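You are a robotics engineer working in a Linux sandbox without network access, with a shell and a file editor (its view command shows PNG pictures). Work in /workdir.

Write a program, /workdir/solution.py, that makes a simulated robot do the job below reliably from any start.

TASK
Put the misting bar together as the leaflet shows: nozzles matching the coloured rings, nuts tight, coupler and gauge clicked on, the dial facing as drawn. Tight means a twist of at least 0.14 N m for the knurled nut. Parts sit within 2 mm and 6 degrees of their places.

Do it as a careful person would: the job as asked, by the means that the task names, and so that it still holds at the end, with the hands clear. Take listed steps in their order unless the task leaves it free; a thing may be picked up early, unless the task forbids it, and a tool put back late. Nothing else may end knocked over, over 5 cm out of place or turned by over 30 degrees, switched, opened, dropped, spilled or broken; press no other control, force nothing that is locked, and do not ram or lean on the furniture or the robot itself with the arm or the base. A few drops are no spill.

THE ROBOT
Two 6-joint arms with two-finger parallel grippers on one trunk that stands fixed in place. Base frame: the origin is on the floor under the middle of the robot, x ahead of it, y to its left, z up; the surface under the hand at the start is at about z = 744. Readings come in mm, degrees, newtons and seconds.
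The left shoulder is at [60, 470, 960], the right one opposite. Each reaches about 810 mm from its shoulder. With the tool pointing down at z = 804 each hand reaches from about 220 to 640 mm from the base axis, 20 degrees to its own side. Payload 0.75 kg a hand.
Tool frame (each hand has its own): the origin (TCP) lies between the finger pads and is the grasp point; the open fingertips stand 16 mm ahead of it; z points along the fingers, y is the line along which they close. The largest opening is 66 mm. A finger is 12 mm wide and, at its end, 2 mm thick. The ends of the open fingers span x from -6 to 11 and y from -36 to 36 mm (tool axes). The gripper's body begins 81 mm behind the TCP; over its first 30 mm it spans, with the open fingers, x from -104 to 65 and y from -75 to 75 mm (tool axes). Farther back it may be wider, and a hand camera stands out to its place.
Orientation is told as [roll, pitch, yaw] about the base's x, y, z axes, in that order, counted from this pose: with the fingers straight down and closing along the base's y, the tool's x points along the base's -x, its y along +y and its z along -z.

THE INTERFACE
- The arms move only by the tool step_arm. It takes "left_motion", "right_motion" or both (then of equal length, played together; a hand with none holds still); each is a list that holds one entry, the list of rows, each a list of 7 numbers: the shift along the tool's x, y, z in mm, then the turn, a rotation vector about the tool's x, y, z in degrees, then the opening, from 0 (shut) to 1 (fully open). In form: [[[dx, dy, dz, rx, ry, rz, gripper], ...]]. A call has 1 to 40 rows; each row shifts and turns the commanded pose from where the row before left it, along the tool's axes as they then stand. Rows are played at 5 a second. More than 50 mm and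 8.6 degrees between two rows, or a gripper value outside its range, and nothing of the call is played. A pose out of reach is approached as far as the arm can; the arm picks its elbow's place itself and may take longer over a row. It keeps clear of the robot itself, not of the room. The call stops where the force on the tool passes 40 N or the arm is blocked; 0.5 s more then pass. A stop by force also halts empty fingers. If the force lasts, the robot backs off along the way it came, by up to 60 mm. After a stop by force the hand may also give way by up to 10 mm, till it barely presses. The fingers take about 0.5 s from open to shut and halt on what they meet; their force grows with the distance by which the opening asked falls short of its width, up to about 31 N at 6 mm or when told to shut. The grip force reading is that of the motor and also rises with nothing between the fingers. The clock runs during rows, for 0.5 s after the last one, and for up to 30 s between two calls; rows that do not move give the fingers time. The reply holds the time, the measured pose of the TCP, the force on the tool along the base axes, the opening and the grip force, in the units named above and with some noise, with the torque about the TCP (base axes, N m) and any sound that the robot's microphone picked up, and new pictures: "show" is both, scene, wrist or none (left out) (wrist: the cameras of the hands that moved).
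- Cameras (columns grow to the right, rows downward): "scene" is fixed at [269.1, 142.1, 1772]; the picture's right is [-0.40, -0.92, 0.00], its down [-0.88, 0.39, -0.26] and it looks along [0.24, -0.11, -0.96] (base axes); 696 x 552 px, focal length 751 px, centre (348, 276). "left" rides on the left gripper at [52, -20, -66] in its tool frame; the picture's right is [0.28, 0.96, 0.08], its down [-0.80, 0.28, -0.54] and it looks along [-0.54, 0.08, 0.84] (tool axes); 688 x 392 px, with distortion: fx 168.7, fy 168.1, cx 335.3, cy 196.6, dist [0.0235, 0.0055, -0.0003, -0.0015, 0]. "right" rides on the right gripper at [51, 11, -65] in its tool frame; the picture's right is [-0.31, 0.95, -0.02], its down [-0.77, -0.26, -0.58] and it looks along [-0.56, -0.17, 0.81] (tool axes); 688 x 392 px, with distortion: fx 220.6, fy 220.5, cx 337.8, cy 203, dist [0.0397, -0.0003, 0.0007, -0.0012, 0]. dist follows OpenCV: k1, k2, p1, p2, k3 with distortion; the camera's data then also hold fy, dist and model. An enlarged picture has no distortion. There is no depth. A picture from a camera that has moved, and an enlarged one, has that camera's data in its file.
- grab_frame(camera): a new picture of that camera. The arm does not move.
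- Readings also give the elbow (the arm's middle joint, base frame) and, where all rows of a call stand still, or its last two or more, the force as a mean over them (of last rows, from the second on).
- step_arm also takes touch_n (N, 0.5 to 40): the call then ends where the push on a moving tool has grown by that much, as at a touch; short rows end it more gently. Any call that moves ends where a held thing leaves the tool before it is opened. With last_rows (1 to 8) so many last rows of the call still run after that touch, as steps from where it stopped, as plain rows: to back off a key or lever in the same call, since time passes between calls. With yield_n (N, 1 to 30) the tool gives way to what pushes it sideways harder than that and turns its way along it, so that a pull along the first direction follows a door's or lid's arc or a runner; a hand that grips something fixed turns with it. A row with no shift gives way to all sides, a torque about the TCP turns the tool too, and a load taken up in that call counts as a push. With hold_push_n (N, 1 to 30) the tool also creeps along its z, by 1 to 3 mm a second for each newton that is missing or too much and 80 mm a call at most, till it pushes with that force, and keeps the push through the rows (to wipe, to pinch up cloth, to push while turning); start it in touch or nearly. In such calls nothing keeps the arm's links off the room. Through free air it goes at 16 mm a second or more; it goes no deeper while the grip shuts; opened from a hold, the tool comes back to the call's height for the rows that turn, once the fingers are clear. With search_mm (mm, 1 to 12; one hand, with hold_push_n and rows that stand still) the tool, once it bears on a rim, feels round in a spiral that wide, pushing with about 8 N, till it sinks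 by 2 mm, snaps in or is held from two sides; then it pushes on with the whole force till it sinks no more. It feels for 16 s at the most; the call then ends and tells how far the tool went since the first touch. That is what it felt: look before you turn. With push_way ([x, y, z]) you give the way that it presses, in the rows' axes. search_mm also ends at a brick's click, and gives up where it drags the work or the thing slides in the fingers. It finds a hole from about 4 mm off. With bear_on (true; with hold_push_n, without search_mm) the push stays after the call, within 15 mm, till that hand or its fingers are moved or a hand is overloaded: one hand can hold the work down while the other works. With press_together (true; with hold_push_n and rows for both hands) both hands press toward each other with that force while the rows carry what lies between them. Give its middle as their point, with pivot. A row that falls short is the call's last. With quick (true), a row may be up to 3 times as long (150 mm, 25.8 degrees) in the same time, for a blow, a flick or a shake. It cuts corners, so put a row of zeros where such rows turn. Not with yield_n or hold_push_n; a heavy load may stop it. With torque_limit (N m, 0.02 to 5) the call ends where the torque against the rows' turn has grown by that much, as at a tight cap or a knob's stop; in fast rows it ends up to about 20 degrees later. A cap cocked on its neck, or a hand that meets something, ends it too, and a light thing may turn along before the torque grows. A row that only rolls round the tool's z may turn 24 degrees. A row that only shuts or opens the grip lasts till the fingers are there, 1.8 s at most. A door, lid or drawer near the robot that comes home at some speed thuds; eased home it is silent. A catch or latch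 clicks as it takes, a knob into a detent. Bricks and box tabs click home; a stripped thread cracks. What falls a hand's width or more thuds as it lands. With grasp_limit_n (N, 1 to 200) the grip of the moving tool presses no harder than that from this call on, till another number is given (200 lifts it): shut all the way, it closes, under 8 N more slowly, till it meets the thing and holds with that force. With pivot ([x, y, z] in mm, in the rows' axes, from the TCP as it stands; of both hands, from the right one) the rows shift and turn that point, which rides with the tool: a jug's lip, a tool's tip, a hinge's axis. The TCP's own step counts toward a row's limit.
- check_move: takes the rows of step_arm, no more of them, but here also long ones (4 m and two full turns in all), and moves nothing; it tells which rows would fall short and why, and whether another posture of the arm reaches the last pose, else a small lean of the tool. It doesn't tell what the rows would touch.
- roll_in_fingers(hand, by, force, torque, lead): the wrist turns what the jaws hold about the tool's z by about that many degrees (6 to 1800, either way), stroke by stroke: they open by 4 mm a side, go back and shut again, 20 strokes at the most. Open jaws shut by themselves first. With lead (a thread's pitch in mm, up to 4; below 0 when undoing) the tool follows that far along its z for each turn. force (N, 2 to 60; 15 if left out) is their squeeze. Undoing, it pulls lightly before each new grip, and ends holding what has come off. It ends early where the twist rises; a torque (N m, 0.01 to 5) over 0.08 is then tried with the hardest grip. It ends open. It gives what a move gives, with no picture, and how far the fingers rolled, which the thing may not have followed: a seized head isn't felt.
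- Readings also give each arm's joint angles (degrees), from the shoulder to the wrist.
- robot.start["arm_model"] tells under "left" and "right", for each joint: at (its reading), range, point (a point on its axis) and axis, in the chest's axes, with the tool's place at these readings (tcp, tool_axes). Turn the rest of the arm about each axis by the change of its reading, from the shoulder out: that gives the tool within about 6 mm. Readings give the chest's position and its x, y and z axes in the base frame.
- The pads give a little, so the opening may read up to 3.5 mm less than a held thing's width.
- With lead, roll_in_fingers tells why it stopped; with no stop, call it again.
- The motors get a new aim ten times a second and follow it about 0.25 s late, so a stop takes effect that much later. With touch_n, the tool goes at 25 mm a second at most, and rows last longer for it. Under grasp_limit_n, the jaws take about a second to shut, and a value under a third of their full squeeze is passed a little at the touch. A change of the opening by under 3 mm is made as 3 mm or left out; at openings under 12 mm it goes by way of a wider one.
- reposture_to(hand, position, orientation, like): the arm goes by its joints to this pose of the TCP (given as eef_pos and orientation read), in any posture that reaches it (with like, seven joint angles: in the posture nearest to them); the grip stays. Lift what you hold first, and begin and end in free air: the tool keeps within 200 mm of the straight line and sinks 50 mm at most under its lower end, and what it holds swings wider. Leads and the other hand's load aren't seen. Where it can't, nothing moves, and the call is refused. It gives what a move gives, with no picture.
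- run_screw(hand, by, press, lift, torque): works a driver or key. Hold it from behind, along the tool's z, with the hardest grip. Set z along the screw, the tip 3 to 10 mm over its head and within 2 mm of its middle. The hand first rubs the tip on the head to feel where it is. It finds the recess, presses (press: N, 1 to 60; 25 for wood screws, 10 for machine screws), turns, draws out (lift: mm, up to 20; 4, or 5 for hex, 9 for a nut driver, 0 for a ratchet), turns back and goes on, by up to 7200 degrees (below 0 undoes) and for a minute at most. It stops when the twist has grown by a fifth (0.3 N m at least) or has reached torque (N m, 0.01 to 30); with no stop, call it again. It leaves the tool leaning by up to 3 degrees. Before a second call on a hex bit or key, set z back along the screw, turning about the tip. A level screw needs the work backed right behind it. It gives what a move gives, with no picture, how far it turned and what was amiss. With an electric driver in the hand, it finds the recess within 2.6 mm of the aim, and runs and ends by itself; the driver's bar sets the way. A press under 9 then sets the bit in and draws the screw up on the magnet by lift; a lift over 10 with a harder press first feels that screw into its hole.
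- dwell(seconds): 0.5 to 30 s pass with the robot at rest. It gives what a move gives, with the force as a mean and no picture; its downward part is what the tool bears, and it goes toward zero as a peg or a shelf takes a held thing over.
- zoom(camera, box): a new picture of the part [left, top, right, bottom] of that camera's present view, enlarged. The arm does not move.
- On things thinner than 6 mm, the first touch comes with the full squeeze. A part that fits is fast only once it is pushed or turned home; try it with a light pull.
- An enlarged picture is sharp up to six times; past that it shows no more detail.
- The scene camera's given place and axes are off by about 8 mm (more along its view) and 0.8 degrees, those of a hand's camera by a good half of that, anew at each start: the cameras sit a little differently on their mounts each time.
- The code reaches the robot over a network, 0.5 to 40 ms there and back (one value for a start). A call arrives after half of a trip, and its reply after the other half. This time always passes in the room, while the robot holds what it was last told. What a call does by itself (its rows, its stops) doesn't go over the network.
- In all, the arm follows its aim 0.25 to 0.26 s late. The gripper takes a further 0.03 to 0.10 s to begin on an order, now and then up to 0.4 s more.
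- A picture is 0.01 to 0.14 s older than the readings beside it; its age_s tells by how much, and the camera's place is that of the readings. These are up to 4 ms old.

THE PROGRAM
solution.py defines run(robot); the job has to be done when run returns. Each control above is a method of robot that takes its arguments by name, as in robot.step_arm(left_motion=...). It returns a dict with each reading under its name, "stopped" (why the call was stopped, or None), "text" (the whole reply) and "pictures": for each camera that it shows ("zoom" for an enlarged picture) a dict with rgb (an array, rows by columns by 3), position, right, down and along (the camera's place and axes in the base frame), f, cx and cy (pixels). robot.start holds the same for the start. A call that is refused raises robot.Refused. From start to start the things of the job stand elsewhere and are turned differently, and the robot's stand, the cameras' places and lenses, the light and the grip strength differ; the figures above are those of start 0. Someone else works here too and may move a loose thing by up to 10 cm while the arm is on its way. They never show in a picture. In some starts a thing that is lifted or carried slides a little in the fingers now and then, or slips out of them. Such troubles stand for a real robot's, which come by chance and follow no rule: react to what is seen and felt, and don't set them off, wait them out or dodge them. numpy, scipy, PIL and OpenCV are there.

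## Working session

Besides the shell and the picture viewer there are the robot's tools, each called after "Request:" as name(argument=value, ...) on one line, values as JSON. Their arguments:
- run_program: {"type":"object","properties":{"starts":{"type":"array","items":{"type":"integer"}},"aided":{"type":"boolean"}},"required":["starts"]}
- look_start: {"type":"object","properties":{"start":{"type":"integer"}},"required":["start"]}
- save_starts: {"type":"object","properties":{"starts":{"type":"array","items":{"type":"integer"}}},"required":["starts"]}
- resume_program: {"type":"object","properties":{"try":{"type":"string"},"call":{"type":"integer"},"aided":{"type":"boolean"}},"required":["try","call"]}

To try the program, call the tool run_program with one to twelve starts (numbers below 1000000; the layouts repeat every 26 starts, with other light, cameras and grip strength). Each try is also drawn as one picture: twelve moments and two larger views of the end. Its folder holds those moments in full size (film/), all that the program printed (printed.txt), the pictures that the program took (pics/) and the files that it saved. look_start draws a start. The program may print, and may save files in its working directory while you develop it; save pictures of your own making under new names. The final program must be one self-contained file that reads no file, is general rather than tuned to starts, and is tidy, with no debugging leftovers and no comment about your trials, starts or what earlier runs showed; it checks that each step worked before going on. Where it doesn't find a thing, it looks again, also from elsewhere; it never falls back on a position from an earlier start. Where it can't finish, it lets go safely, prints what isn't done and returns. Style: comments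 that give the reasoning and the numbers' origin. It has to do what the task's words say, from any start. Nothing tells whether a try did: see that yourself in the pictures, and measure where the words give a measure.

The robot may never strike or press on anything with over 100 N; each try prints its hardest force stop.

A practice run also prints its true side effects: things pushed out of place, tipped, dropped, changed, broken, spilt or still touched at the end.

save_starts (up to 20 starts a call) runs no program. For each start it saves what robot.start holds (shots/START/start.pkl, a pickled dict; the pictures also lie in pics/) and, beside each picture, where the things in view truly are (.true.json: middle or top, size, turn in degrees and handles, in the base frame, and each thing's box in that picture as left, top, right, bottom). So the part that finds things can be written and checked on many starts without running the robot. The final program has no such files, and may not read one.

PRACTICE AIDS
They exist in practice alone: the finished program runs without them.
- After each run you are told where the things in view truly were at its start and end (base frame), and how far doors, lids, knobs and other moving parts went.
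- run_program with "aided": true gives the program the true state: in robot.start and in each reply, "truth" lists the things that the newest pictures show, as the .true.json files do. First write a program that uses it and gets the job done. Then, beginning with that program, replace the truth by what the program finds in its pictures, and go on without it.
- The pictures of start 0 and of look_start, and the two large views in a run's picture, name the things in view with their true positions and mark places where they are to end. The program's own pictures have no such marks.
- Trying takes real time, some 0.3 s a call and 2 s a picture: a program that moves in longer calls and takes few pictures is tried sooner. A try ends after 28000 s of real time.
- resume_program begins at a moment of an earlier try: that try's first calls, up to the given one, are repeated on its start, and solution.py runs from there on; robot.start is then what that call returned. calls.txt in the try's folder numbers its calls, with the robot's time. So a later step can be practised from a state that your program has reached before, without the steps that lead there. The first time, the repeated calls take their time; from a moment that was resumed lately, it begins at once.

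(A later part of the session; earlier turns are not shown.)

```bash
cd /workdir && cat src/j_job.py
```

```text
# ----------------------------------------------------------------------------------------------
# The job.
# ----------------------------------------------------------------------------------------------

# Heights over its seat at which a part first meets what it goes on, and at which it is safely on.
ENTRY = {"strainer": (22, 10), "nozzle": (6, 3), "nut": (28, 4), "coupler": (16, 6), "gauge": (16, 6)}
PITCH = 2.15  # of the nuts, from their sinking
ASKEW = (2, 2, 6, 11, 11, 10)  # about so far off is a part that has stuck on its way into a seat

# One carry of a part: the tool's poses at both ends, and the seat or the place on the table.
Leg = collections.namedtuple("Leg", "hand part width start end place seat")


class Unfinished(Exception):
    """A step can't be done."""


class Seat:
    """One place on the bar that is to get a part."""

    def __init__(self, kind, x):
        self.kind, self.x = kind, x
        self.step = kind.split()[-1]
        self.place = shift(x, 0, SEAT_HEIGHT[self.step])
        self.spread = (0.6, 0.6, 0.8, 1.5, 1.5, 4 * (kind == "gauge"))  # of a part that rests in it
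        self.part = None
        self.tried = self.turned = self.fast = False
        self.stops = 0

    def holds(self, part):
        """Whether a part that rides on the bar sits low and straight here."""
        miss = difference(part.local(), self.place)
        return miss[2] < 3 and norm(miss[3:5]) < 8

    @property
    def done(self):
        return bool(self.part and (self.fast or self.step in ("strainer", "nozzle")))


class Job(Handler):
    def __init__(self, robot):
        super().__init__(robot)
        steps = ["strainer"] * 5, NOZZLES, ["nut"] * 5  # in the leaflet's order
        self.seats = [Seat(kind, x) for kinds in steps for kind, x in zip(kinds, PORT_X)]
        self.seats += [Seat(kind, x) for kind, x in STUB_X.items()]
        self.table_outline = self.bar_home = None
        self.clicks = 0

    def call(self, control, **arguments):
        """Listen at every call. Coupler and gauge, in this order, may click on at a light touch or
        only as the fingers let go, and they pop if they come off again."""
        reply = super().call(control, **arguments)
        heard = " ".join(text for text in reply["text"].splitlines() if text.startswith("heard"))
        self.clicks += heard.count("snap") + heard.count("click") - heard.count("pop")
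        for earlier, seat in enumerate(self.seats[-2:]):
            seat.fast = self.clicks > earlier
        return reply

    def stack(self, seat):
        return [other.part for other in self.seats if other.x == seat.x and other.part]

    def spare(self, seats):
        """The parts that are still to be fitted to these seats."""
        fitted = [seat.part for seat in self.seats]
        return [part for part in self.parts if part not in fitted and any(part.kind == seat.kind for seat in seats)]

    def misplaced(self, seats):
        """Those of them that are stuck on the bar, askew or the wrong way round."""
        return [part for part in self.spare(seats) if part.parent is self.bar]

    def open_seats(self):
        """The seats that are left of the first step that isn't done."""
        seats = [seat for seat in self.seats if not seat.done]
        return [seat for seat in seats if seat.step == seats[0].step]

    def review(self, picture, fallen=True):
        """Parts can also be knocked or taken out of their seats, as long as nothing holds them."""
        super().review(picture, fallen)
        held_down = [seat.x for seat in self.seats if seat.turned or seat.fast]
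        for seat in self.seats if self.bar.known and self.overlooks(picture) else ():
            if seat.part and seat.x not in held_down and self.vanished(picture, seat.part):
                log("unseated", seat.kind, seat.x)  # DBG
                seat.part.parent = seat.part = None

    def discover(self, picture, fallen=True):
        """A missing part may also be in a seat that it was brought to."""
        for seat in self.seats:
            part = next((part for part in self.missing() if part.kind == seat.kind), None)
            if part and self.bar.known and seat.tried and not seat.part and not self.misplaced([seat]):
                part.attach(self.bar, seat.place, seat.spread)
                if not self.measure(picture, part, support=0.7, slide=ASKEW):
                    part.parent = None
                elif seat.holds(part):
                    log("reseated", seat.kind, seat.x)  # DBG
                    seat.part = part
        super().discover(picture, fallen)

    def reach_seat(self, seat):
        # The fingertips end just above the port, nearer than the terrain's margins allow.
        place = self.bar.pose() @ shift(z=5 * (seat.step == "strainer")) @ seat.place
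        return Reach(self.hands, seat.kind, place, self.terrain(*self.stack(seat), *self.misplaced([seat])))

    def relays(self, part):
        """Places at which a part can be set down on its way: roomy spots among the other things."""
        terrain = self.terrain(part)
        spots = np.array(list(itertools.product(*(np.arange(*r, 15.0) for r in WORK_AREA))))
        inside = np.array([cv2.pointPolygonTest(self.table_outline, tuple(spot), True) for spot in spots])
        spans = np.array([norm(spots - hand.base[:2, 3], axis=1) for hand in self.hands])
        room = terrain.room(spots)
        # The table may end right behind the outermost things. Best are spots that both hands reach upright.
        merit = np.where(inside > 0, np.minimum(room, 75) + 0.6 * np.minimum(inside, 30), -np.inf)
        merit -= 0.25 * np.maximum(spans.max(0) - 570, 0) + np.maximum(spans.min(0) - 580, 0)
        tilt = max(angle_between(part.pose()[:3, 2], UP), 90 * (part.parent in self.hands))
        rests = RESTS[part.kind] + (180,) * (part.kind == "nut")
        tips = [tip for tip in rests if abs(tip) < tilt + 60]  # never farther from upright
        relays = []
        for _ in range(8):
            best = merit.argmax()
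            merit[norm(spots - spots[best], axis=1) < 70] = -np.inf
            for tip in tips:
                if room[best] > (28 if tip == 0 else 65 if part.kind == "gauge" else 42):
                    headings = np.arange(0, 360, 45) if tip or part.kind == "gauge" else [0]
                    places = shift(*spots[best], self.level()) @ spin("z", headings) @ resting(part.kind, tip)
                    relays += [Reach(self.hands, part.kind, place, terrain) for place in places]
        return relays

    def pairing(self, seats):
        """The parts at hand, how to take each, how to reach each seat, and the cost of each pair."""
        held = [part for hand in self.hands for part in self.held_by(hand)]
        parts = held or self.misplaced(seats) or [part for part in self.spare(seats) if part.known]
        starts = [None if held else self.reach(part) for part in parts]
        taking = [start.costs if start else holding_costs(self.hands, part) for start, part in zip(starts, parts)]
        goals = [self.reach_seat(seat) for seat in seats]
        costs = [[min((first + goal.costs).min(), first.min() + goal.costs.min() + RELAY_COST)
                  if part.kind == seat.kind else np.inf for seat, goal in zip(seats, goals)]
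                 for part, first in zip(parts, taking)]
        return parts, starts, taking, goals, np.reshape(costs, (len(parts), len(seats)))

    def plan(self, seats):
        """Pair parts with seats; for the easiest pair that can be served, if any, give the next leg."""
        parts, starts, taking, goals, costs = self.pairing(seats)
        for p, s in sorted(zip(*linear_sum_assignment(costs.clip(0, 100))), key=lambda pair: costs[pair]):
            cost, hand, grasp, stop = first_leg(taking[p], goals[s], [])
            if cost > costs[p, s] + 1 and np.isfinite(taking[p].min() + goals[s].costs.min()):
                cost, hand, grasp, stop = first_leg(taking[p], goals[s], self.relays(parts[p]))
            if np.isfinite(cost):
                log("LEG", parts[p].kind, parts[p].pose()[:2, 3], self.hands[hand].side, "cost %.1f" % cost, "to", seats[s].x if stop is goals[s] else stop.place[:3, 3], "lean", np.degrees(np.arccos(-np.array([starts[p].poses[hand, grasp, 2, 2] if starts[p] else 0, stop.poses[hand, grasp, 2, 2]]).clip(-1, 1))))  # DBG
                return Leg(self.hands[hand], parts[p], grasps(parts[p].kind)[1][grasp],
                           starts[p] and starts[p].poses[hand, grasp], stop.poses[hand, grasp],
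                           stop.place, seats[s] if stop is goals[s] else None)
        return None

    def release(self, hand):
        """Let go after bearing on the bar. The push is ended first, or the hand would drop."""
        self.bar.blur(JOSTLE)
        hand.settle()
        self.let_go(hand)

    def put_away(self):
        """Set down whatever a hand holds."""
        for hand in self.hands:
            for part in self.held_by(hand):
                holding = holding_costs(self.hands, part)
                stops = [stop for stop in self.relays(part) if np.isfinite((stop.costs + holding).min())]
                if stops:
                    stop = min(stops, key=lambda stop: (stop.costs + holding).min() - RELAY_COST * stop.place[2, 2])
                    self.set_down(hand, part, stop.best(holding)[1], stop.place)

    def make_room(self, cost, trouble):
        """The bar may shield a part from a leaning hand, or stand too far out. Slide it, no farther
        than it takes to bring down the given cost function."""
        self.put_away()
        start, place = self.bar.pose(), self.bar.place
        around, outside = self.terrain(self.bar, *(seat.part for seat in self.seats)), surface(self.bar.pieces, 8)
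        reach = Reach(self.hands, "bar", start, self.terrain())
        best = np.inf, None, None
        for by in np.concatenate([ring(0, radius) for radius in (20, 40, 70)]):
            ending = np.array([strain(hand, shift(*by) @ poses) for hand, poses in zip(self.hands, reach.poses)])
            way = shift(*np.outer(by, (0.25, 0.5, 0.75, 1)), z=1) @ start
            total = norm(by) / 15 + around.crowding(way, outside).max() + (reach.costs + ending).min()
            if total < best[0]:
                self.bar.place = shift(*by) @ place
                best = min(best, (total + cost(), by, ending), key=lambda option: option[0])
                self.bar.place = place
        total, by, ending = best
        log("ROOM", trouble, total, by)  # DBG
        if np.isinf(total) or any(map(self.held_by, self.hands)):
            raise Unfinished(trouble)
        hand, pose, width = reach.best(ending)
        if self.seize(self.bar, hand, pose, width):
            hold = inverse(hand.pose()) @ self.bar.pose()
            hand.press(line(hand.aim, by, 3), 3)
            self.bar.place = shift(*difference(hand.pose() @ hold, self.bar.pose())[:2]) @ self.bar.place
            self.bar_home = self.bar.pose()
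            self.release(hand)
            self.look(hand)

    def pull_clear(self, part):
        """A part that has rolled against something may leave no room for a proper grasp. Pinch it from
        any side, as if it were a nut, and draw it into the open. Gives whether that was tried."""
        if part.parent is not self.table or any(map(self.held_by, self.hands)):
            return False
        middle, ways, room = part.corners().mean(0)[:2], ring(0, 25), self.terrain(part).room
        way = ways[room(middle + ways).argmax()]
        reach = Reach(self.hands, "nut", shift(*middle + way / 5, self.level()), self.terrain())
        if room(middle) > 20 or np.isinf(reach.costs.min()) or np.isfinite(self.reach(part).costs.min()):
            return False
        hand, pose, width = reach.best()
        log("PULL", part.kind, middle, way, hand.side, reach.costs.min())  # DBG
        if self.seize(part, hand, pose, width, slack=22):  # a strainer's mesh is so much thinner
            hand.press(line(hand.aim, way, 3), 3)
            part.parent = None
            self.release(hand)
            self.look(hand)
        return True

    def insert(self, hand, part, pose, seat):
        """Lower the held part into its seat and let go of it. If it doesn't go in, it stays held."""
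        entry, enough = ENTRY[seat.step]
        below = self.stack(seat)
        self.travel(hand, shift(z=entry + 30) @ pose)
        self.look(hand)
        if not self.bar.known or self.stack(seat) != below:
            return
        if not self.check_hold(hand, part):
            return self.put_away()
        place = self.bar.pose() @ seat.place
        goal = self.pose_for(part, place)
        if apart(goal, pose) > 0.28:
            log("far from plan", difference(goal, pose))  # DBG
            return
        seat.tried = True
        # The part beneath may stand a millimetre off the middle. A nut has to pass over it, and yet
        # meet the thread on its middle, or that jerks the bar and the loose nozzles hop off.
        aside = 0.7 * difference(below[-1].pose(), place)[:2] if below else (0, 0)
        if hand.land(shift(*aside, entry + 6) @ goal) > 4:  # the part can't get there as it is held
            return self.put_away()
        left = hand.sink(goal, aside)
        log("inserted", seat.kind, seat.x, left)  # DBG
        self.bar.blur(JOSTLE)
        if left > enough and not seat.fast:
            hand.failures.append(pose)
            hand.draw_out(shift(*aside, entry + 3) @ goal)
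            self.lift(hand)
            if seat.step == "nut":  # it hides the nozzle, which may have come off
                self.put_away()
                self.look_down_on(hand, goal[:3, 3], 160)
            return
        part.attach(self.bar, seat.place, seat.spread)
        seat.part = part
        if seat.step == "nut":
            self.follow_bar(hand, inverse(self.bar.pose()) @ goal)
        self.let_go(hand)
        if not seat.fast:
            self.inspect(hand, seat)

    def follow_bar(self, hand, hold):
        """The bar may jerk aside as a nut meets its thread, and a nut that is let go askew is flung off.
        So first bring the hand back to the place that it should have on the bar."""
        if self.measure(self.picture(hand.camera), self.bar, slide=BAR_SLIDE):
            for _ in range(3):
                by = difference(self.bar.pose() @ hold, hand.pose())[:2]
                if _ == 0 or norm(by) > 2.5: log("follow", _, by, float(norm(by)))  # DBG
                if norm(by) > 2.5:
                    hand.nudge(by, 0.7)

    def inspect(self, hand, seat):
        """Check from just above that a part sits low and straight in its seat. Else the seat counts as
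        empty again, and the part is taken anew or looked for."""
        self.look(hand)
        part = seat.part
        if part and part.known and not seat.turned:
            if not self.measure(self.close_up(hand, part), part, slide=ASKEW):
                part.parent = None
            log("seated", bool(part.parent), difference(part.local(), seat.place))  # DBG
            if not (part.known and seat.holds(part)):
                seat.part = None

    def uncover(self, seat):
        """Take a loose part off again, since one beneath it has gone."""
        reach = self.reach_seat(seat)
        if np.isinf(reach.costs.min()):
            raise Unfinished(f"a part is missing under a {seat.kind}")
        if self.take(seat.part, *reach.best()):
            seat.part = None

    def bring(self, seats):
        """Get a part one leg nearer to one of these empty seats."""
        if not any(part.known for part in self.spare(seats)):
            raise Unfinished(f"no {seats[0].kind} was found")
        leg = self.plan(seats)
        if not leg:
            if not any(map(self.pull_clear, self.spare(seats))):
                self.make_room(lambda: self.pairing(seats)[-1].min(), f"a {seats[0].kind} is out of reach")
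        elif leg.start is None or self.take(leg.part, leg.hand, leg.start, leg.width):
            if leg.seat:
                self.insert(leg.hand, leg.part, leg.end, leg.seat)
            else:
                self.set_down(leg.hand, leg.part, leg.end, leg.place)

    def dial_is_right(self, hand, gauge):
        """The gauge's outline is the same from both sides, so look at the face that is turned to the
        robot: the dial is about as pale as the tube beneath it, the back a third as pale."""
        side = -np.sign(self.bar.pose()[0, 1])
        spot = apply(gauge.pose(), (0, 45 * side, 0))
        bearing = heading(-side * self.bar.pose()[:3, 1]) - heading(spot - hand.base[:3, 3])
        self.look_down_on(hand, spot, 170, wrap(bearing))
        picture = self.picture(hand.camera)
        view, brightness = View(picture, self.in_sight()), []
        for thing, points in ((gauge, apply(GAUGE_HEAD, np.insert(ring(0, 8), 2, 9 * side, axis=1))),
                              (self.bar, [(x, 16 * side, TUBE_HEIGHT + 4) for x in range(170, 210, 4)])):
            pixels = picture.project(apply(thing.pose(), points))
            in_front = [hit >= 0 and view.items[hit][0] is thing for hit in view.first_hits(pixels)]
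            shown = picture.shows(pixels) & in_front
            if shown.sum() < 3:
                return True
            brightness.append(np.median(sample(picture.rgb, pixels[None, shown])))
        log("dial", side, *map(float, brightness))  # DBG
        return (brightness[0] > 0.55 * brightness[1]) == (side < 0)

    def click_on(self, seat):
        """Take the coupler or the gauge anew where it rests, as upright as a hand can, and press it home.
        Its stub lies beyond the bar's feet, so the other hand has to hold the far end down."""
        part, far = seat.part, self.seats[-1 if seat.kind == "coupler" else -2]
        near = int(part.pose()[1, 3] < self.bar.pose()[1, 3])
        only = np.where(np.eye(2), 0, np.inf)[..., None]  # extra costs that leave just one hand

        def reaches():
            pressing, end = self.reach(part), self.bar.pose() @ shift(far.x, 0, COLLAR_TOP)
            pressing.costs[np.abs(pressing.poses[..., 2, 1]) > 0.2] = np.inf  # in slanting jaws the gauge swivels
            return pressing, Reach(self.hands, "coupler", end, self.terrain(far.part))

        def cost():
            pressing, holding = reaches()
            return pressing.costs[near].min() + holding.costs[1 - near].min()

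        if np.isinf(cost()):
            return self.make_room(cost, f"the {part.kind} can't be pressed")
        if part.kind == "gauge" and not self.dial_is_right(self.hands[near], part):
            part.place, seat.part = part.place @ spin("z", 180), None
        if not (seat.part and part.known):
            return
        pressing, holding = reaches()
        hand, pose, width = pressing.best(only[near])
        helper, rest, girth = holding.best(only[1 - near])
        hold = inverse(part.pose()) @ pose
        if self.seize(self.bar, helper, rest, girth if far.part else 2 * STUB_RADIUS[far.kind]):
            helper.press([helper.aim] * 6, 4)
            self.bar.blur(JOSTLE)
            if part.known and self.seize(part, hand, part.pose() @ hold, width):
                self.press_home(hand, seat, hold)
            else:
                self.inspect(hand, seat)
            self.release(helper)

    def press_home(self, hand, seat, hold):
        """Press harder and harder till it clicks, which takes up to about 25 N, and make up for the arm
        giving way. The heading is set first, since a gauge that has clicked no longer swivels."""
        hand.press([hand.turned(difference(self.bar.pose() @ hold, hand.pose())[5])] * 4, 2)
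        straight, pushes = hand.pose(), [12, 18, 22, 26, 30, 30]
        with contextlib.suppress(Blocked):  # the joints' friction may take the reading over its limit
            while pushes and not seat.fast:
                log("press", pushes[0], hand.force, difference(straight, hand.pose()))  # DBG
                aim = nudged(hand.aim, difference(straight, hand.pose()) * (1, 1, 0, 1, 1, 1))
                hand.press([aim] * 12, pushes.pop(0), yield_n=2)
        self.release(hand)
        if seat.fast:
            seat.part.attach(self.bar, shift(seat.x, 0, COLLAR_TOP), seat.spread)
        else:
            seat.part.blur(seat.spread)
            hand.failures.append(straight)

    def screw(self, seat):
        """Give a nut one stroke. It is tight once it is seen to be down and resists the turn."""
        nut = seat.part

        def strokes():
            stroke = best_stroke(self.hands, nut.pose(), self.terrain(*self.stack(seat)))[1]
            return 1080 / (5 * len(stroke)) if len(stroke) else np.inf

        if strokes() > 20:
            return self.make_room(strokes, "a nut can't be turned")
        hand, stroke = best_stroke(self.hands, nut.pose(), self.terrain(*self.stack(seat)))
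        nut.attach(self.bar, shift(seat.x, 0, nut.local()[2, 3]), (0.2, 0.2, 0.8, 0, 0, 0))
        if not self.seize(nut, hand, nut.pose() @ stroke[0], HOLDS["nut"][1]):
            return self.inspect(hand, seat)
        log("stroke", seat.x, hand.side, 5 * len(stroke) - 5, "nut", nut.local()[2, 3], "bar", self.bar.pose()[:2, 3], heading(self.bar.pose()[:3, 0]))  # DBG
        # A swinging tool drags the bar by some millimetres, so each stroke also leads back a little.
        if not any(other.turned for other in self.seats) or apart(self.bar.pose(), self.bar_home) > 0.2:
            self.bar_home = self.bar.pose()
        seat.turned = True
        back = (self.bar_home @ nut.local() - nut.pose())[:2, 3].clip(-6, 6)
        turned, stiff = self.twist(hand, shift(*np.linspace(0, back, len(stroke)).T) @ nut.pose() @ stroke)
        nut.place = shift(z=-PITCH * turned / 360) @ nut.place
        # The more often it resists, the less its measured height has to bear that out.
        seat.stops += stiff
        seat.fast = stiff and nut.local()[2, 3] < NUT_HOME + min(seat.stops, 3) and self.nip_up(hand)
        if stiff and not seat.fast: log("stiff", seat.x, turned, nut.local()[2, 3])  # DBG
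        self.release(hand)

    def twist(self, hand, poses):
        """Turn a nut through these true tool poses. Gives how far it went, and whether it then
        resisted. The light push starts the thread and keeps the bar from being lifted."""
        joints = np.array([hand.joints_at(hand.reading_for(pose)) for pose in poses])
        aims = hand.base @ links(joints + hand.joints_at(hand.aim) - joints[0])[-1]
        stiff = False
        try:
            hand.press(aims[1:], 3, torque_limit=0.12)  # a free nut takes next to nothing
        except Blocked as stop:
            stiff = "torque" in str(stop)
        return 5 * norm(joints - hand.joints, axis=1).argmin(), stiff

    def nip_up(self, hand):
        """Go on in small turns until the twist is well over the 0.14 N m that the task asks for, as
        the reading includes some 0.05 N m of friction. At about 0.3 the bar turns on the table."""
        twists = []
        while len(twists) < 6 and max(twists[1:], default=0) < 0.27:
            hand.press([hand.turned(-4)], 6)
            twists.append(hand.torque[2])
        log("nip", *twists)  # DBG
        return max(twists) > 0.22

    def advance(self, seats):
        """Make the next move for the open seats of a step."""
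        empty = [seat for seat in seats if not seat.part]
        covers = [upper for lower, upper in itertools.combinations(self.seats, 2)
                  if lower in empty and upper.x == lower.x and upper.part]
        if any(covers or part not in self.spare(empty) for hand in self.hands for part in self.held_by(hand)):
            self.put_away()
        elif covers:
            self.uncover(covers[-1])
        elif empty:
            self.bring(empty)
        elif seats[0].step == "nut":
            self.screw(seats[0])
        else:
            self.click_on(seats[0])

    def work(self):
        """Go through the leaflet's steps. Every move begins with a new look and a new plan, so one
        that went wrong is simply followed by another."""
        moves = collections.Counter()
        while seats := self.open_seats():
            progress = sum(seat.done + bool(seat.part) for seat in self.seats)
            if not moves[progress] and progress in (10, 20, 25, 30, 31, 32, 33): save(self, f"p{progress}")  # DBG
            moves[progress] += 1
            if moves[progress] > (45 if seats[0].turned else 20):
                raise Unfinished(f"the {seats[0].step} step didn't succeed after many tries")
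            with self.guarded():
                self.search([self.bar] + self.spare(seats))
                if not self.bar.known:
                    raise Unfinished("the bar wasn't found")
                if self.open_seats() == seats:
                    self.advance(seats)

    def prepare(self):
        self.survey()
        with self.guarded():
            self.search(self.things)
        if not self.bar.known:
            raise Unfinished("the bar wasn't found")
        self.table_outline = cv2.convexHull(np.array([t.pose()[:2, 3] for t in self.known()], np.float32))
        save(self, "prep")  # DBG

    def withdraw(self):
        """Leave the hands empty and clear of the work."""
        for _ in range(3):
            with self.guarded():
                self.put_away()
                for hand in self.hands:
                    self.park(hand)


def run(robot):
    job = Job(robot)
    try:
        job.prepare()
        job.work()
    except Unfinished as trouble:
        print(f"Stopped: {trouble}.")
        log("UNFINISHED", trouble)  # DBG
    finally:
        job.withdraw()
    undone = [f"{seat.kind} at {seat.x} mm is {'loose' if seat.part else 'missing'}"
              for seat in job.seats if not seat.done]
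    print(f"Not done: {', '.join(undone)}." if undone else "The misting bar is assembled.")
```

```bash
cd /workdir && cat src/g_bench.py src/i_handling.py
```

```text
# ----------------------------------------------------------------------------------------------
# Finding things. Cheap tests suggest where a missing thing may be, and a fit decides.
# ----------------------------------------------------------------------------------------------

NOZZLES = [colour + " nozzle" for colour in RING_COLOURS]
PARTS = ["gauge", "coupler"] + NOZZLES + ["strainer"] * 5 + ["nut"] * 5
WORK_AREA = ((190, 880), (-850, 850))  # from the robot's base plate out to the arms' reach

# The ways in which a part can rest, as turns about its x. Those with a thin end lie a little tipped.
RESTS = {"gauge": (95, 0, -95), "coupler": (90, 0), "strainer": (0, 80), "nut": (0, 90),
         **dict.fromkeys(NOZZLES, (0, 99.5, 180))}
BAR_SLIDE = (8, 8, 0, 0, 0, 4)  # the bar stands loose, and may shift so much between two looks
LEDGES = {"black": 8, "grey": 18}  # a dropped part may come to rest on a foot of the bar or on the rack

# The pale rectangle by which a big thing is spotted: place on it, half sizes, headings to try.
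PLATES = {"bar": (shift(z=TUBE_HEIGHT), 212, 14, np.arange(0, 180, 3)),
          "leaflet": (LEAFLET_LEAN @ shift(z=150) @ spin("y", -90) @ spin("z", -90), 208, 150,
                      np.arange(-60, 61, 3)),
          "rack": (shift(z=15), 100, 24, np.arange(0, 180, 6))}


def colour_of(kind):
    return SHAPES[kind][0].colour


def telling_length(thing):
    """So much outline has to be in view to say whether a thing is there."""
    return 300 if thing.kind in PLATES else 35


@functools.cache
def coloured_points(kind):
    return surface([piece for piece in SHAPES[kind] if piece.colour == colour_of(kind)], 3)


def blob_centre(kind):
    heights = coloured_points(kind)[:, 2]
    return np.array([0, 0, (heights.min() + heights.max()) / 2])


def resting(kind, tip):
    """Pose of a part that rests on the table with its coloured body over the origin."""
    pose = spin("x", tip) @ shift(*-blob_centre(kind))
    return shift(z=-min(apply(pose, piece.corners)[:, 2].min() for piece in SHAPES[kind])) @ pose


def plate_guesses(picture, kind, level):
    """The few places at which a big thing's rectangle is paler inside than outside all round."""
    place, long, wide, headings = PLATES[kind]
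    xs, ys, turns = (grid.ravel() for grid in np.meshgrid(*(np.arange(*r, 12) for r in WORK_AREA), headings))
    guesses = np.c_[xs, ys, turns, 0.0 * xs]
    if kind == "leaflet":
        rim = [((x * long, -wide), (0, -1)) for x in (0, -0.9, 0.9, -0.5, 0.5)]
        rim += [((side * long, y * wide), (side, 0)) for y in (-0.8, -0.4) for side in (-1, 1)]
    else:
        between_ports = (0.15, -0.42, 0.42, -0.15, -0.96, 0.96)
        rim = [((x * long, side * wide), (0, side)) for x in between_ports for side in (-1, 1)]
        rim += [((side * long, 0), (side, 0)) for side in (-1, 1)]

    def tones(point):
        x, y, z = apply(place, np.r_[point, 0])
        spots = guesses[:, 0] + 1j * guesses[:, 1] + (x + 1j * y) * np.exp(1j * RAD * guesses[:, 2])
        return picture.tones_at(np.c_[spots.real, spots.imag, np.full(len(spots), level + z)])

    # Each point of the rim adds to a guess's score; to save time only the best third go on to the next.
    contrast = TONES[colour_of(kind)] - TONES["table"]
    for count, (point, outward) in enumerate(np.array(rim)):
        guesses[:, 3] += likeness(tones(point - 12 * outward) - tones(point + 16 * outward), contrast)
        if count >= 2:
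            guesses = guesses[np.argsort(-guesses[:, 3])[:max(500, len(guesses) // 3)]]
    for _ in range(5):
        if len(guesses):
            x, y, angle, _ = guesses[0]
            yield from shift(x, y) @ spin("z", [angle, angle + 180] if kind == "bar" else [angle])
            guesses = guesses[norm(guesses[:, :2] - (x, y), axis=1) > 20]


def blobs(picture, colours, level):
    """Pixels at which a part-sized patch stands out from its surroundings in one of the colours."""
    xs, ys = np.meshgrid(*(np.arange(*r, 2.0) for r in WORK_AREA))
    pixels = picture.project(np.stack([xs, ys, 0 * xs + level + 15], -1))
    above, shown = sample(picture.tone, pixels), sample(picture.valid, pixels) > 0.99
    step = cv2.GaussianBlur(above, (0, 0), 2.2) - cv2.GaussianBlur(above, (0, 0), 9)
    hues = {colour: (TONES[colour] - TONES["table"])[1:] for colour in RING_COLOURS}
    shares = {colour: step[..., 1:] @ hue / norm(hue) for colour, hue in hues.items()}
    for colour in colours:
        match = likeness(step, 4 * (TONES[colour] - TONES["table"])).astype(np.float32)
        match = cv2.GaussianBlur(match, (0, 0), 3 if colour == "black" else 1.5)
        peaks = (match == cv2.dilate(match, np.ones((13, 13)))) & (match > 0.12) & shown
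        if colour in shares:  # against the blue table, red and yellow have much the same edges
            peaks &= shares[colour] == np.max(list(shares.values()), 0)
        for pixel in pixels[peaks][np.argsort(-match[peaks])][:20]:
            yield colour, pixel


class Bench(Rig):
    """The rig with what it knows of the table and the things on it."""

    def __init__(self, robot):
        super().__init__(robot)
        self.table = Node(self.belief, None, shift(z=744), (0, 0, 8, 0, 0, 0))  # as the task gives it
        self.bar, self.leaflet, self.rack = (Thing(self.belief, kind) for kind in PLATES)
        self.parts = [Thing(self.belief, kind) for kind in PARTS]
        self.things = [self.bar, self.leaflet, self.rack] + self.parts
        self.refuted = []  # spots at which a thing turned out not to be
        self.bar_lead = 0  # mm of outline by which the bar's present way beats the next best

    def level(self):
        return self.table.pose()[2, 3]

    def known(self):
        return [thing for thing in self.things if thing.known]

    def missing(self):
        return [thing for thing in self.things if not thing.parent]

    def in_sight(self):
        return self.known() + [thing for hand in self.hands for thing in (hand.fingers, hand.body)]

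    def measure(self, picture, thing, support=0.55, slide=None):
        """Refine a thing's place. Gives whether it is there, or None if the picture doesn't tell.
        The thing is taken to have moved by about `slide` if that fits clearly better."""
        fit = Fit(picture, thing, self.in_sight())
        if slide and fit.support < 0.88:
            unblurred = self.belief.cov.copy()
            thing.blur(slide, PAD if thing.parent in self.hands else None)
            moved = Fit(picture, thing, self.in_sight())
            needed = max(fit.support + 0.12, 0.85 if thing is self.bar else 0.7)  # a tube fits anywhere along itself
            if moved.support > needed and moved.length > telling_length(thing) / 2:
                log("slid", thing.kind, fit.support, moved.support, difference(moved.place(), thing.local()))  # DBG
                fit = moved
            else:
                self.belief.cov = unblurred
        note_fit(picture, fit)  # DBG
        if fit.length > 20 and fit.support > support:
            if thing not in (self.leaflet, self.rack):  # these are drawn too roughly to learn from
                fit.accept()
            return True
        return False if fit.length > telling_length(thing) and fit.support < support - 0.15 else None

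    def vanished(self, picture, part):
        """Whether a part's colour is lacking where it should show. For one that stands among others
        right in front of the camera, this tells more surely than its outline."""
        own = colour_of(part.kind)
        pixels = picture.project(apply(part.pose(), coloured_points(part.kind)))
        without = View(picture, [thing for thing in self.in_sight() if thing is not part])
        behind, front = (view.colours(view.first_hits(pixels)) for view in (without, View(picture, [part], without)))
        telling = picture.shows(pixels) & (front == own) & (behind != own)
        if telling.mean() < 0.3 or np.ptp(pixels, axis=0).min() < 12:
            return False
        tones = sample(picture.tone, pixels[None, telling])[0]
        there = norm(tones - TONES[own], axis=1) < norm(tones - [TONES[c] for c in behind[telling]], axis=1)
        note_there(part, there.mean(), telling.mean(), np.ptp(pixels, axis=0).min())  # DBG
        return there.mean() < 0.17

    def upside_down(self, picture, nut):
        """Whether a nut's top shows the rim of its wide bore rather than that of the nozzle's hole."""
        if angle_between(apply(inverse(nut.pose()), picture.camera.pose()[:3, 3]) - NUT_HEIGHT * UP, UP) > 60:
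            return False
        circles = [np.insert(ring(0, radius + side, 24), 2, NUT_HEIGHT, axis=1)
                   for radius in NUT_RIMS for side in (-1.5, 1.5)]
        shades = sample(picture.tone, picture.project(apply(nut.pose(), circles)))[..., 0]
        hole, bore = np.median(np.abs(shades[::2] - shades[1::2]), axis=1)
        log("rims", "%.3f %.3f" % (hole, bore))  # DBG
        return bore > 1.5 * hole + 0.02

    def suppose(self, thing, place, spread, camera):
        """Put a thing where a camera seems to show it. Gives the rates at which its x and y then
        share that camera's errors."""
        thing.attach(self.table, place, spread)
        point, rates = thing.pose()[:3, 3], camera.jacobian() - self.table.jacobian()
        speeds, ray = rates[:3] + np.cross(rates[3:].T, point).T, point - camera.pose()[:3, 3]
        shared = speeds[:2] - np.outer(ray[:2] / ray[2], speeds[2])
        self.belief.tie(thing.slot[:2], shared)
        return shared

    def choose(self, picture, guesses, support):
        """Of guesses (thing, place, spread), likeliest first, keep the one that fits best, if any."""
        best = 0, None, None
        for thing, place, spread in guesses:
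            shared = self.suppose(thing, place, spread, picture.camera)
            fit = Fit(picture, thing, self.in_sight())
            merit = fit.length * (fit.support - 0.5) ** 2
            if fit.support > support and fit.length > telling_length(thing) and merit > best[0]:
                # The fit's correction of the camera isn't kept, so neither is the place's share in it.
                best = merit, thing, (shift(*-shared @ fit.gain @ fit.move) @ fit.place(), spread)
                chosen = fit  # DBG
            thing.parent = None
            if merit == best[0] and fit.support > 0.93:
                break
        if best[1]:
            self.suppose(best[1], *best[2], picture.camera)
            note_fit(picture, chosen, "found")  # DBG
            if not self.measure(picture, best[1]):
                best[1].parent = None

    def bare(self, picture, spots):
        """Whether the table's own colour shows at these spots (x, y). That colour is taken from
        round the things that are known, since every camera has its own cast."""
        def on_table(places):
            return np.insert(places, 2, self.level(), axis=-1)

        known = on_table(np.concatenate([ring(t.pose()[:2, 3], r) for t in self.known() for r in (45, 90)]))
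        pixels = picture.project(known)
        shown = picture.shows(pixels) & (View(picture, self.in_sight()).first_hits(pixels) < 0)
        if not shown.any():
            return np.zeros(spots.shape[:-1], bool)
        step = picture.tones_at(on_table(spots)) - np.median(picture.tones_at(known[shown]), 0)
        return norm(step / (0.3, 0.1, 0.13), axis=-1) < 1

    def align_bar(self, picture):
        """The bar's outline also fits fairly the wrong way round, or some ports farther along. Keep
        the way that has explained the most outline so far."""
        places = [self.bar.place @ shift(x) @ spin("z", angle) for x in sorted(PORT_X, key=abs) for angle in (0, 180)]
        merits = [self.bar_lead] + [0] * (len(places) - 1)
        for number, place in enumerate(places):
            self.bar.place = place
            fit = Fit(picture, self.bar, self.in_sight())
            merits[number] += fit.length * max(fit.support - 0.6, 0)
        log("align", np.argmax(merits), np.round(merits))  # DBG
        self.bar.place, self.bar_lead = places[np.argmax(merits)], max(merits) - sorted(merits)[-2]

    def spot_big_things(self, picture):
        if not self.bar.known:
            self.bar_lead = 0
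        for thing in self.missing():
            if thing.kind in PLATES:
                places = plate_guesses(picture, thing.kind, self.level())
                self.choose(picture, [(thing, place, (9, 9, 0, 0, 0, 3)) for place in places], 0.65)
        if self.bar.known and self.bar_lead < 400:  # a full view adds about 170
            self.align_bar(picture)

    def discover(self, picture, fallen=True):
        """Look for all missing things in a picture; with `fallen`, also in their rarer rests."""
        self.spot_big_things(picture)
        colours = dict.fromkeys(colour_of(part.kind) for part in self.parts if not part.parent)
        for colour, pixel in blobs(picture, colours, self.level()) if colours and self.known() else ():
            view = View(picture, self.in_sight())
            hits = view.first_hits(ring(pixel, 2))
            behind = view.colours(hits)
            taken = colour in behind or any(view.items[hit][0] not in (self.bar, self.rack) for hit in hits[hits >= 0])
            spot = picture.on_level(pixel, self.level() + 10)[:2]
            if not taken and (fallen or hits.max() < 0) and self.bare(picture, ring(spot, 35)).mean() > 0.3:
                parts = {part.kind: part for part in self.missing() if colour_of(part.kind) == colour}
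                usual = [(part, RESTS[kind][0]) for kind, part in parts.items()]
                rare = [(part, tip) for kind, part in parts.items() for tip in RESTS[kind][1:] if fallen]
                floors = [0] + [height for ledge, height in LEDGES.items() if ledge in behind]
                guesses = [guess for floor in floors for part, tip in usual + rare
                           for guess in self.guesses(picture, pixel, part, tip, floor)]
                doubts = sum(norm(spot - other) < 30 for other in self.refuted)  # don't be fooled twice
                self.choose(picture, guesses, min(0.7 + 0.1 * (doubts + (hits.max() >= 0)), 0.88))

    def guesses(self, picture, pixel, part, tip, floor):
        rest, lies = shift(z=floor) @ resting(part.kind, tip), tip % 180 != 0
        x, y, _ = picture.on_level(pixel, self.level() + apply(rest, blob_centre(part.kind))[2])
        headings = np.arange(0, 360, 45) if lies or part.kind == "gauge" else [0]
        wobble = (2, 8, 8) if floor else (0.3, 2, 2) if lies else (0, 0, 0)
        spread = (3, 3, *wobble, 15 * (len(headings) > 1))
        return [(part, place, spread) for place in shift(x, y) @ spin("z", headings) @ rest]

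    def overlooks(self, picture):
        """Whether a picture is taken from high enough to show big things against the table, not the room."""
        return picture.camera.pose()[2, 3] > self.level() + 100

    def review(self, picture, fallen=True):
        """Check all that a picture shows against what is known: refine, give up as gone, or find."""
        for thing in self.things if self.overlooks(picture) else self.parts:
            slide = BAR_SLIDE if thing is self.bar else None
            if thing.parent is self.table and self.measure(picture, thing, slide=slide) is False:
                log("gone", thing.kind, thing.pose()[:3, 3])  # DBG
                self.refute(thing)
        self.discover(picture, fallen)

    def refute(self, thing):
        self.refuted.append(thing.pose()[:2, 3])
        thing.parent = None

    def reconsider(self, picture, part):
        """A part that fits poorly from near by may have been mistaken from afar. If nothing else fits
        there either, it is only its shadow or its background that spoils the outline."""
        fit, count = Fit(picture, part, self.in_sight()), len(self.known())
        if fit.support < 0.75:
            place, part.parent = fit.place(), None
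            self.discover(picture)
            if len(self.known()) < count and fit.support > 0.45:
                self.suppose(part, place, (1, 1, 0, 0, 0, 1), picture.camera)
# ----------------------------------------------------------------------------------------------
# Handling: going somewhere, looking round, taking a part and putting it down.
# ----------------------------------------------------------------------------------------------

HOVER = 40  # height from which a hand looks before it goes down
REST = 2  # still rows after a move: a picture is up to 0.14 s older than the readings
JOSTLE = np.array([1.5, 1.5, 0, 0, 0, 0.5])  # the loose bar moves about this much when it is worked on
# How a part can shift in the fingers, in the tool's axes: mostly along the flat pads, but it may roll too.
SLIDES = (2, 0.2, 2, 1, 8, 1), (4, 1, 4, 12, 20, 12)


def round_about(point, radius):
    return point + radius * np.r_[np.eye(3), -np.eye(3)]


class Handler(Bench):
    def held_by(self, hand):
        return [part for part in self.parts if part.parent is hand]

    def terrain(self, *without):
        """The obstacles, leaving out the given things and whatever a hand holds."""
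        return Terrain(self.level(), [t for t in self.known() if t not in without and t.parent not in self.hands])

    def reach(self, part):
        return Reach(self.hands, part.kind, part.pose(), self.terrain(part))

    def travel(self, hand, goal, park_other=True):
        """Go up, across and down to a true pose, no higher than the things on the way ask for. The
        last stretch always leads down, to take up the backlash."""
        if park_other:
            self.park(self.hands[hand is self.hands[0]])
        terrain, end = self.terrain(), hand.reading_for(goal)
        held = [apply(part.local(), surface(part.pieces, 6)) for part in self.held_by(hand)]
        points = np.concatenate([hand_points(hand, round(max(hand.width, hand.opening), -1))] + held)
        to_true = inverse(end) @ goal
        sag = shift(z=-max(hand.backlash(end), hand.backlash(hand.aim)))
        for top in max(hand.reading[2, 3], end[2, 3] + hand.backlash(end)) + np.arange(0, 260, 15):
            rise, fall = shift(z=max(top - hand.aim[2, 3], 0)) @ hand.aim, hand.above(end, top - end[2, 3])
            if not terrain.crowding(sag @ hand.swing(rise, fall, 0.25) @ to_true, points).any():
                break
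        hand.play(path(hand.aim, rise) + hand.swing(rise, fall) + path(fall, end) + [end] * REST)

    def park(self, hand):
        """Draw a hand back to above its own side of the table, unless it is holding the bar."""
        place = hand.base @ shift(200, 0, 90) @ DOWN
        if (hand.opening or self.held_by(hand)) and norm(hand.pose()[:3, 3] - place[:3, 3]) > 40:
            self.travel(hand, place, park_other=False)

    def look(self, hand):
        picture = self.picture(hand.camera)
        self.review(picture)
        return picture

    def look_down_on(self, hand, point, height, bearing=0, fallen=True):
        """Review the table from above a point, with the camera facing about this way from the arm."""
        point = np.r_[point[:2], self.level()]
        turns = np.arange(-90, 91, 15)
        facing = spin("z", heading(point - hand.base[:3, 3]) + turns)[:, None]
        poses = shift(*point) @ facing @ spin("y", np.arange(-50, 21, 10)) @ DOWN @ shift(z=-height)
        costs = pose_costs(hand, shift(z=-30) @ poses, OPEN, self.terrain()) + ((turns[:, None] - bearing) / 45) ** 2
        costs += strain(hand, poses) + np.where(self.leaflet.known or poses[..., 0, 3] < 480, 0, np.inf)
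        if np.isfinite(costs.min()):
            hand.opening = 0 if self.held_by(hand) else OPEN
            with self.guarded():
                self.travel(hand, poses.reshape(-1, 4, 4)[costs.argmin()])
                self.review(self.picture(hand.camera), fallen)

    def scan(self):
        """Look for missing things with the scene camera, at need in enlarged parts. It is too far off
        to tell a part that has fallen over from other dark or coloured specks."""
        patches = [round_about((x, y, self.level()), 230) for x in (380, 640) for y in (0, -380, 380)]
        for points in [None] + patches:
            if self.missing():
                for hand in self.hands:
                    self.park(hand)
                self.discover(self.picture(self.scene, points), fallen=False)

    def survey(self):
        """First look round. Several views with each hand also tell how its arm truly stands."""
        self.spot_big_things(self.picture(self.scene))  # the arms may hide them once they are parked
        for hand in self.hands:
            hand.settle()
        with self.guarded():
            self.scan()
        for hand in self.hands:
            side = np.sign(hand.base[1, 3])
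            middle = self.bar.pose()[1, 3] if self.bar.known else 0
            for x, y, bearing in ((400, np.clip(middle * side + 60, 60, 300), 50), (330, 150, -40), (450, 330, 0)):
                self.look_down_on(hand, (x, y * side), 200, bearing * side, fallen=False)
            for opening in (40, OPEN):
                hand.grip(opening)
                tips = apply(hand.pose(), [(0, -45, 16), (0, 45, 16), (0, 0, -20), (10, 0, 30)])
                self.measure(self.picture(hand.camera, tips), hand.fingers)

    def search(self, wanted):
        """Look from more and more places until the wanted things are found."""
        def lacking():
            return not all(thing.known for thing in wanted)

        if lacking():
            self.scan()
        for y, x in itertools.product((150, -150, 450, -450), (340, 600)):
            for hand in sorted(self.hands, key=lambda h: abs(h.base[1, 3] - y)):
                if lacking():
                    self.look_down_on(hand, (x, y), 190)

    def close_up(self, hand, part):
        """A picture of a part. A nut is enlarged less, or its shiny knurl would fray the outline."""
        radius = 50 if part.kind in ("nut", "gauge") else 35
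        return self.picture(hand.camera, round_about(part.corners().mean(0), radius))

    def lift(self, hand):
        way = line(hand.aim, UP * (25 + hand.backlash(hand.aim)))
        hand.play(way + way[-1:] * REST)

    def let_go(self, hand):
        hand.grip(hand.width + 1 + PLAY)
        self.lift(hand)

    def seize(self, thing, hand, pose, width, slack=1.5):
        """Shut the fingers on a thing with the planned tool pose. Gives False, with the hand clear
        again, if the thing isn't where the plan had it, or is narrower by more than `slack`."""
        planned = thing.pose()
        hand.opening = width + PLAY
        self.travel(hand, shift(z=HOVER) @ pose)
        picture = self.look(hand)
        if thing.parent is self.bar and thing.known:
            self.measure(picture, thing)
        elif thing.known and thing in self.parts:
            self.reconsider(picture, thing)
        if not thing.known or norm(difference(thing.pose(), planned)) > 12:
            hand.failures.append(pose)
            return False
        if hand.land(off_table(thing.pose() @ inverse(planned) @ pose, hand.opening, self.level())) < PLAY / 2:
            hand.grasp()
        log("took", thing.kind, hand.width, width)  # DBG
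        if -3.5 - slack < hand.width - width < 0.8:  # the pads give by up to 3.5 mm
            return True
        hand.failures.append(pose)
        hand.grip(width + PLAY)
        self.lift(hand)
        if thing.parent is self.table and thing in self.parts:
            self.refute(thing)
        self.look(hand)
        return False

    def take(self, part, hand, pose, width):
        """Pick up a part. Gives False if the plan has to be made anew."""
        hold = inverse(part.pose()) @ pose
        if not self.seize(part, hand, pose, width):
            return False
        held = inverse(hand.pose()) @ part.pose()
        part.attach(hand, shift(y=-apply(held @ hold, PAD)[1]) @ held, (0.8, 0.4, 0.8, 1.5, 2, 1.5))
        self.lift(hand)
        return True

    def check_hold(self, hand, part):
        """Measure how a part sits in the fingers. Gives False if it is clearly not as it should be."""
        picture = self.close_up(hand, part)
        there = self.measure(picture, part, slide=SLIDES[0]) or self.measure(picture, part, slide=SLIDES[1])
        if there and part.kind == "nut" and self.upside_down(picture, part):
            log("UPSIDE DOWN")  # DBG
            part.attach(hand, part.local() @ shift(z=NUT_HEIGHT) @ spin("y", 180), (0.5,) * 6)
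            return False
        return there is not False

    def pose_for(self, part, place):
        """The tool pose that brings a held part to a place. A round part may have any heading there."""
        now = part.pose()
        if part.kind != "gauge":
            place = frame(turn(aligning(now[:3, 2], place[:3, 2])) @ now[:3, :3], place[:3, 3])
        return place @ inverse(part.local())

    def set_down(self, hand, part, pose, place):
        """Put the held part on the table."""
        self.travel(hand, shift(z=HOVER) @ pose)
        self.look(hand)
        self.check_hold(hand, part)
        goal = off_table(self.pose_for(part, place), hand.width, self.level())
        hand.land(shift(z=6) @ goal)
        hand.sink(goal)
        x, y, _ = part.pose()[:3, 3] - place[:3, 3]
        lies = place[2, 2] < 0.9
        part.attach(self.table, shift(x, y, -self.level()) @ place, (2, 2, 0.5 * lies, 2 * lies, 2 * lies, 5))
        self.let_go(hand)
        self.look(hand)

    @contextlib.contextmanager
    def guarded(self):
        """After a stop: note a part that has gone from the fingers, and get the hands free."""
        try:
            yield
        except Blocked:
            log("BLOCKED", sys.exc_info()[1], [f.name for f in traceback.extract_tb(sys.exc_info()[2])][2:-1])  # DBG
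            if self.bar.known:
                self.bar.blur(3 * JOSTLE)
            for hand in self.hands:
                for part in self.held_by(hand):
                    hand.grip(0)
                    if hand.width < 5:
                        part.parent = None
                if not self.held_by(hand) and hand.opening == 0:
                    hand.grip(hand.width + PLAY)
                with contextlib.suppress(Blocked):
                    if hand.pose()[2, 3] < self.level() + 150:
                        self.lift(hand)
                hand.settle()
```

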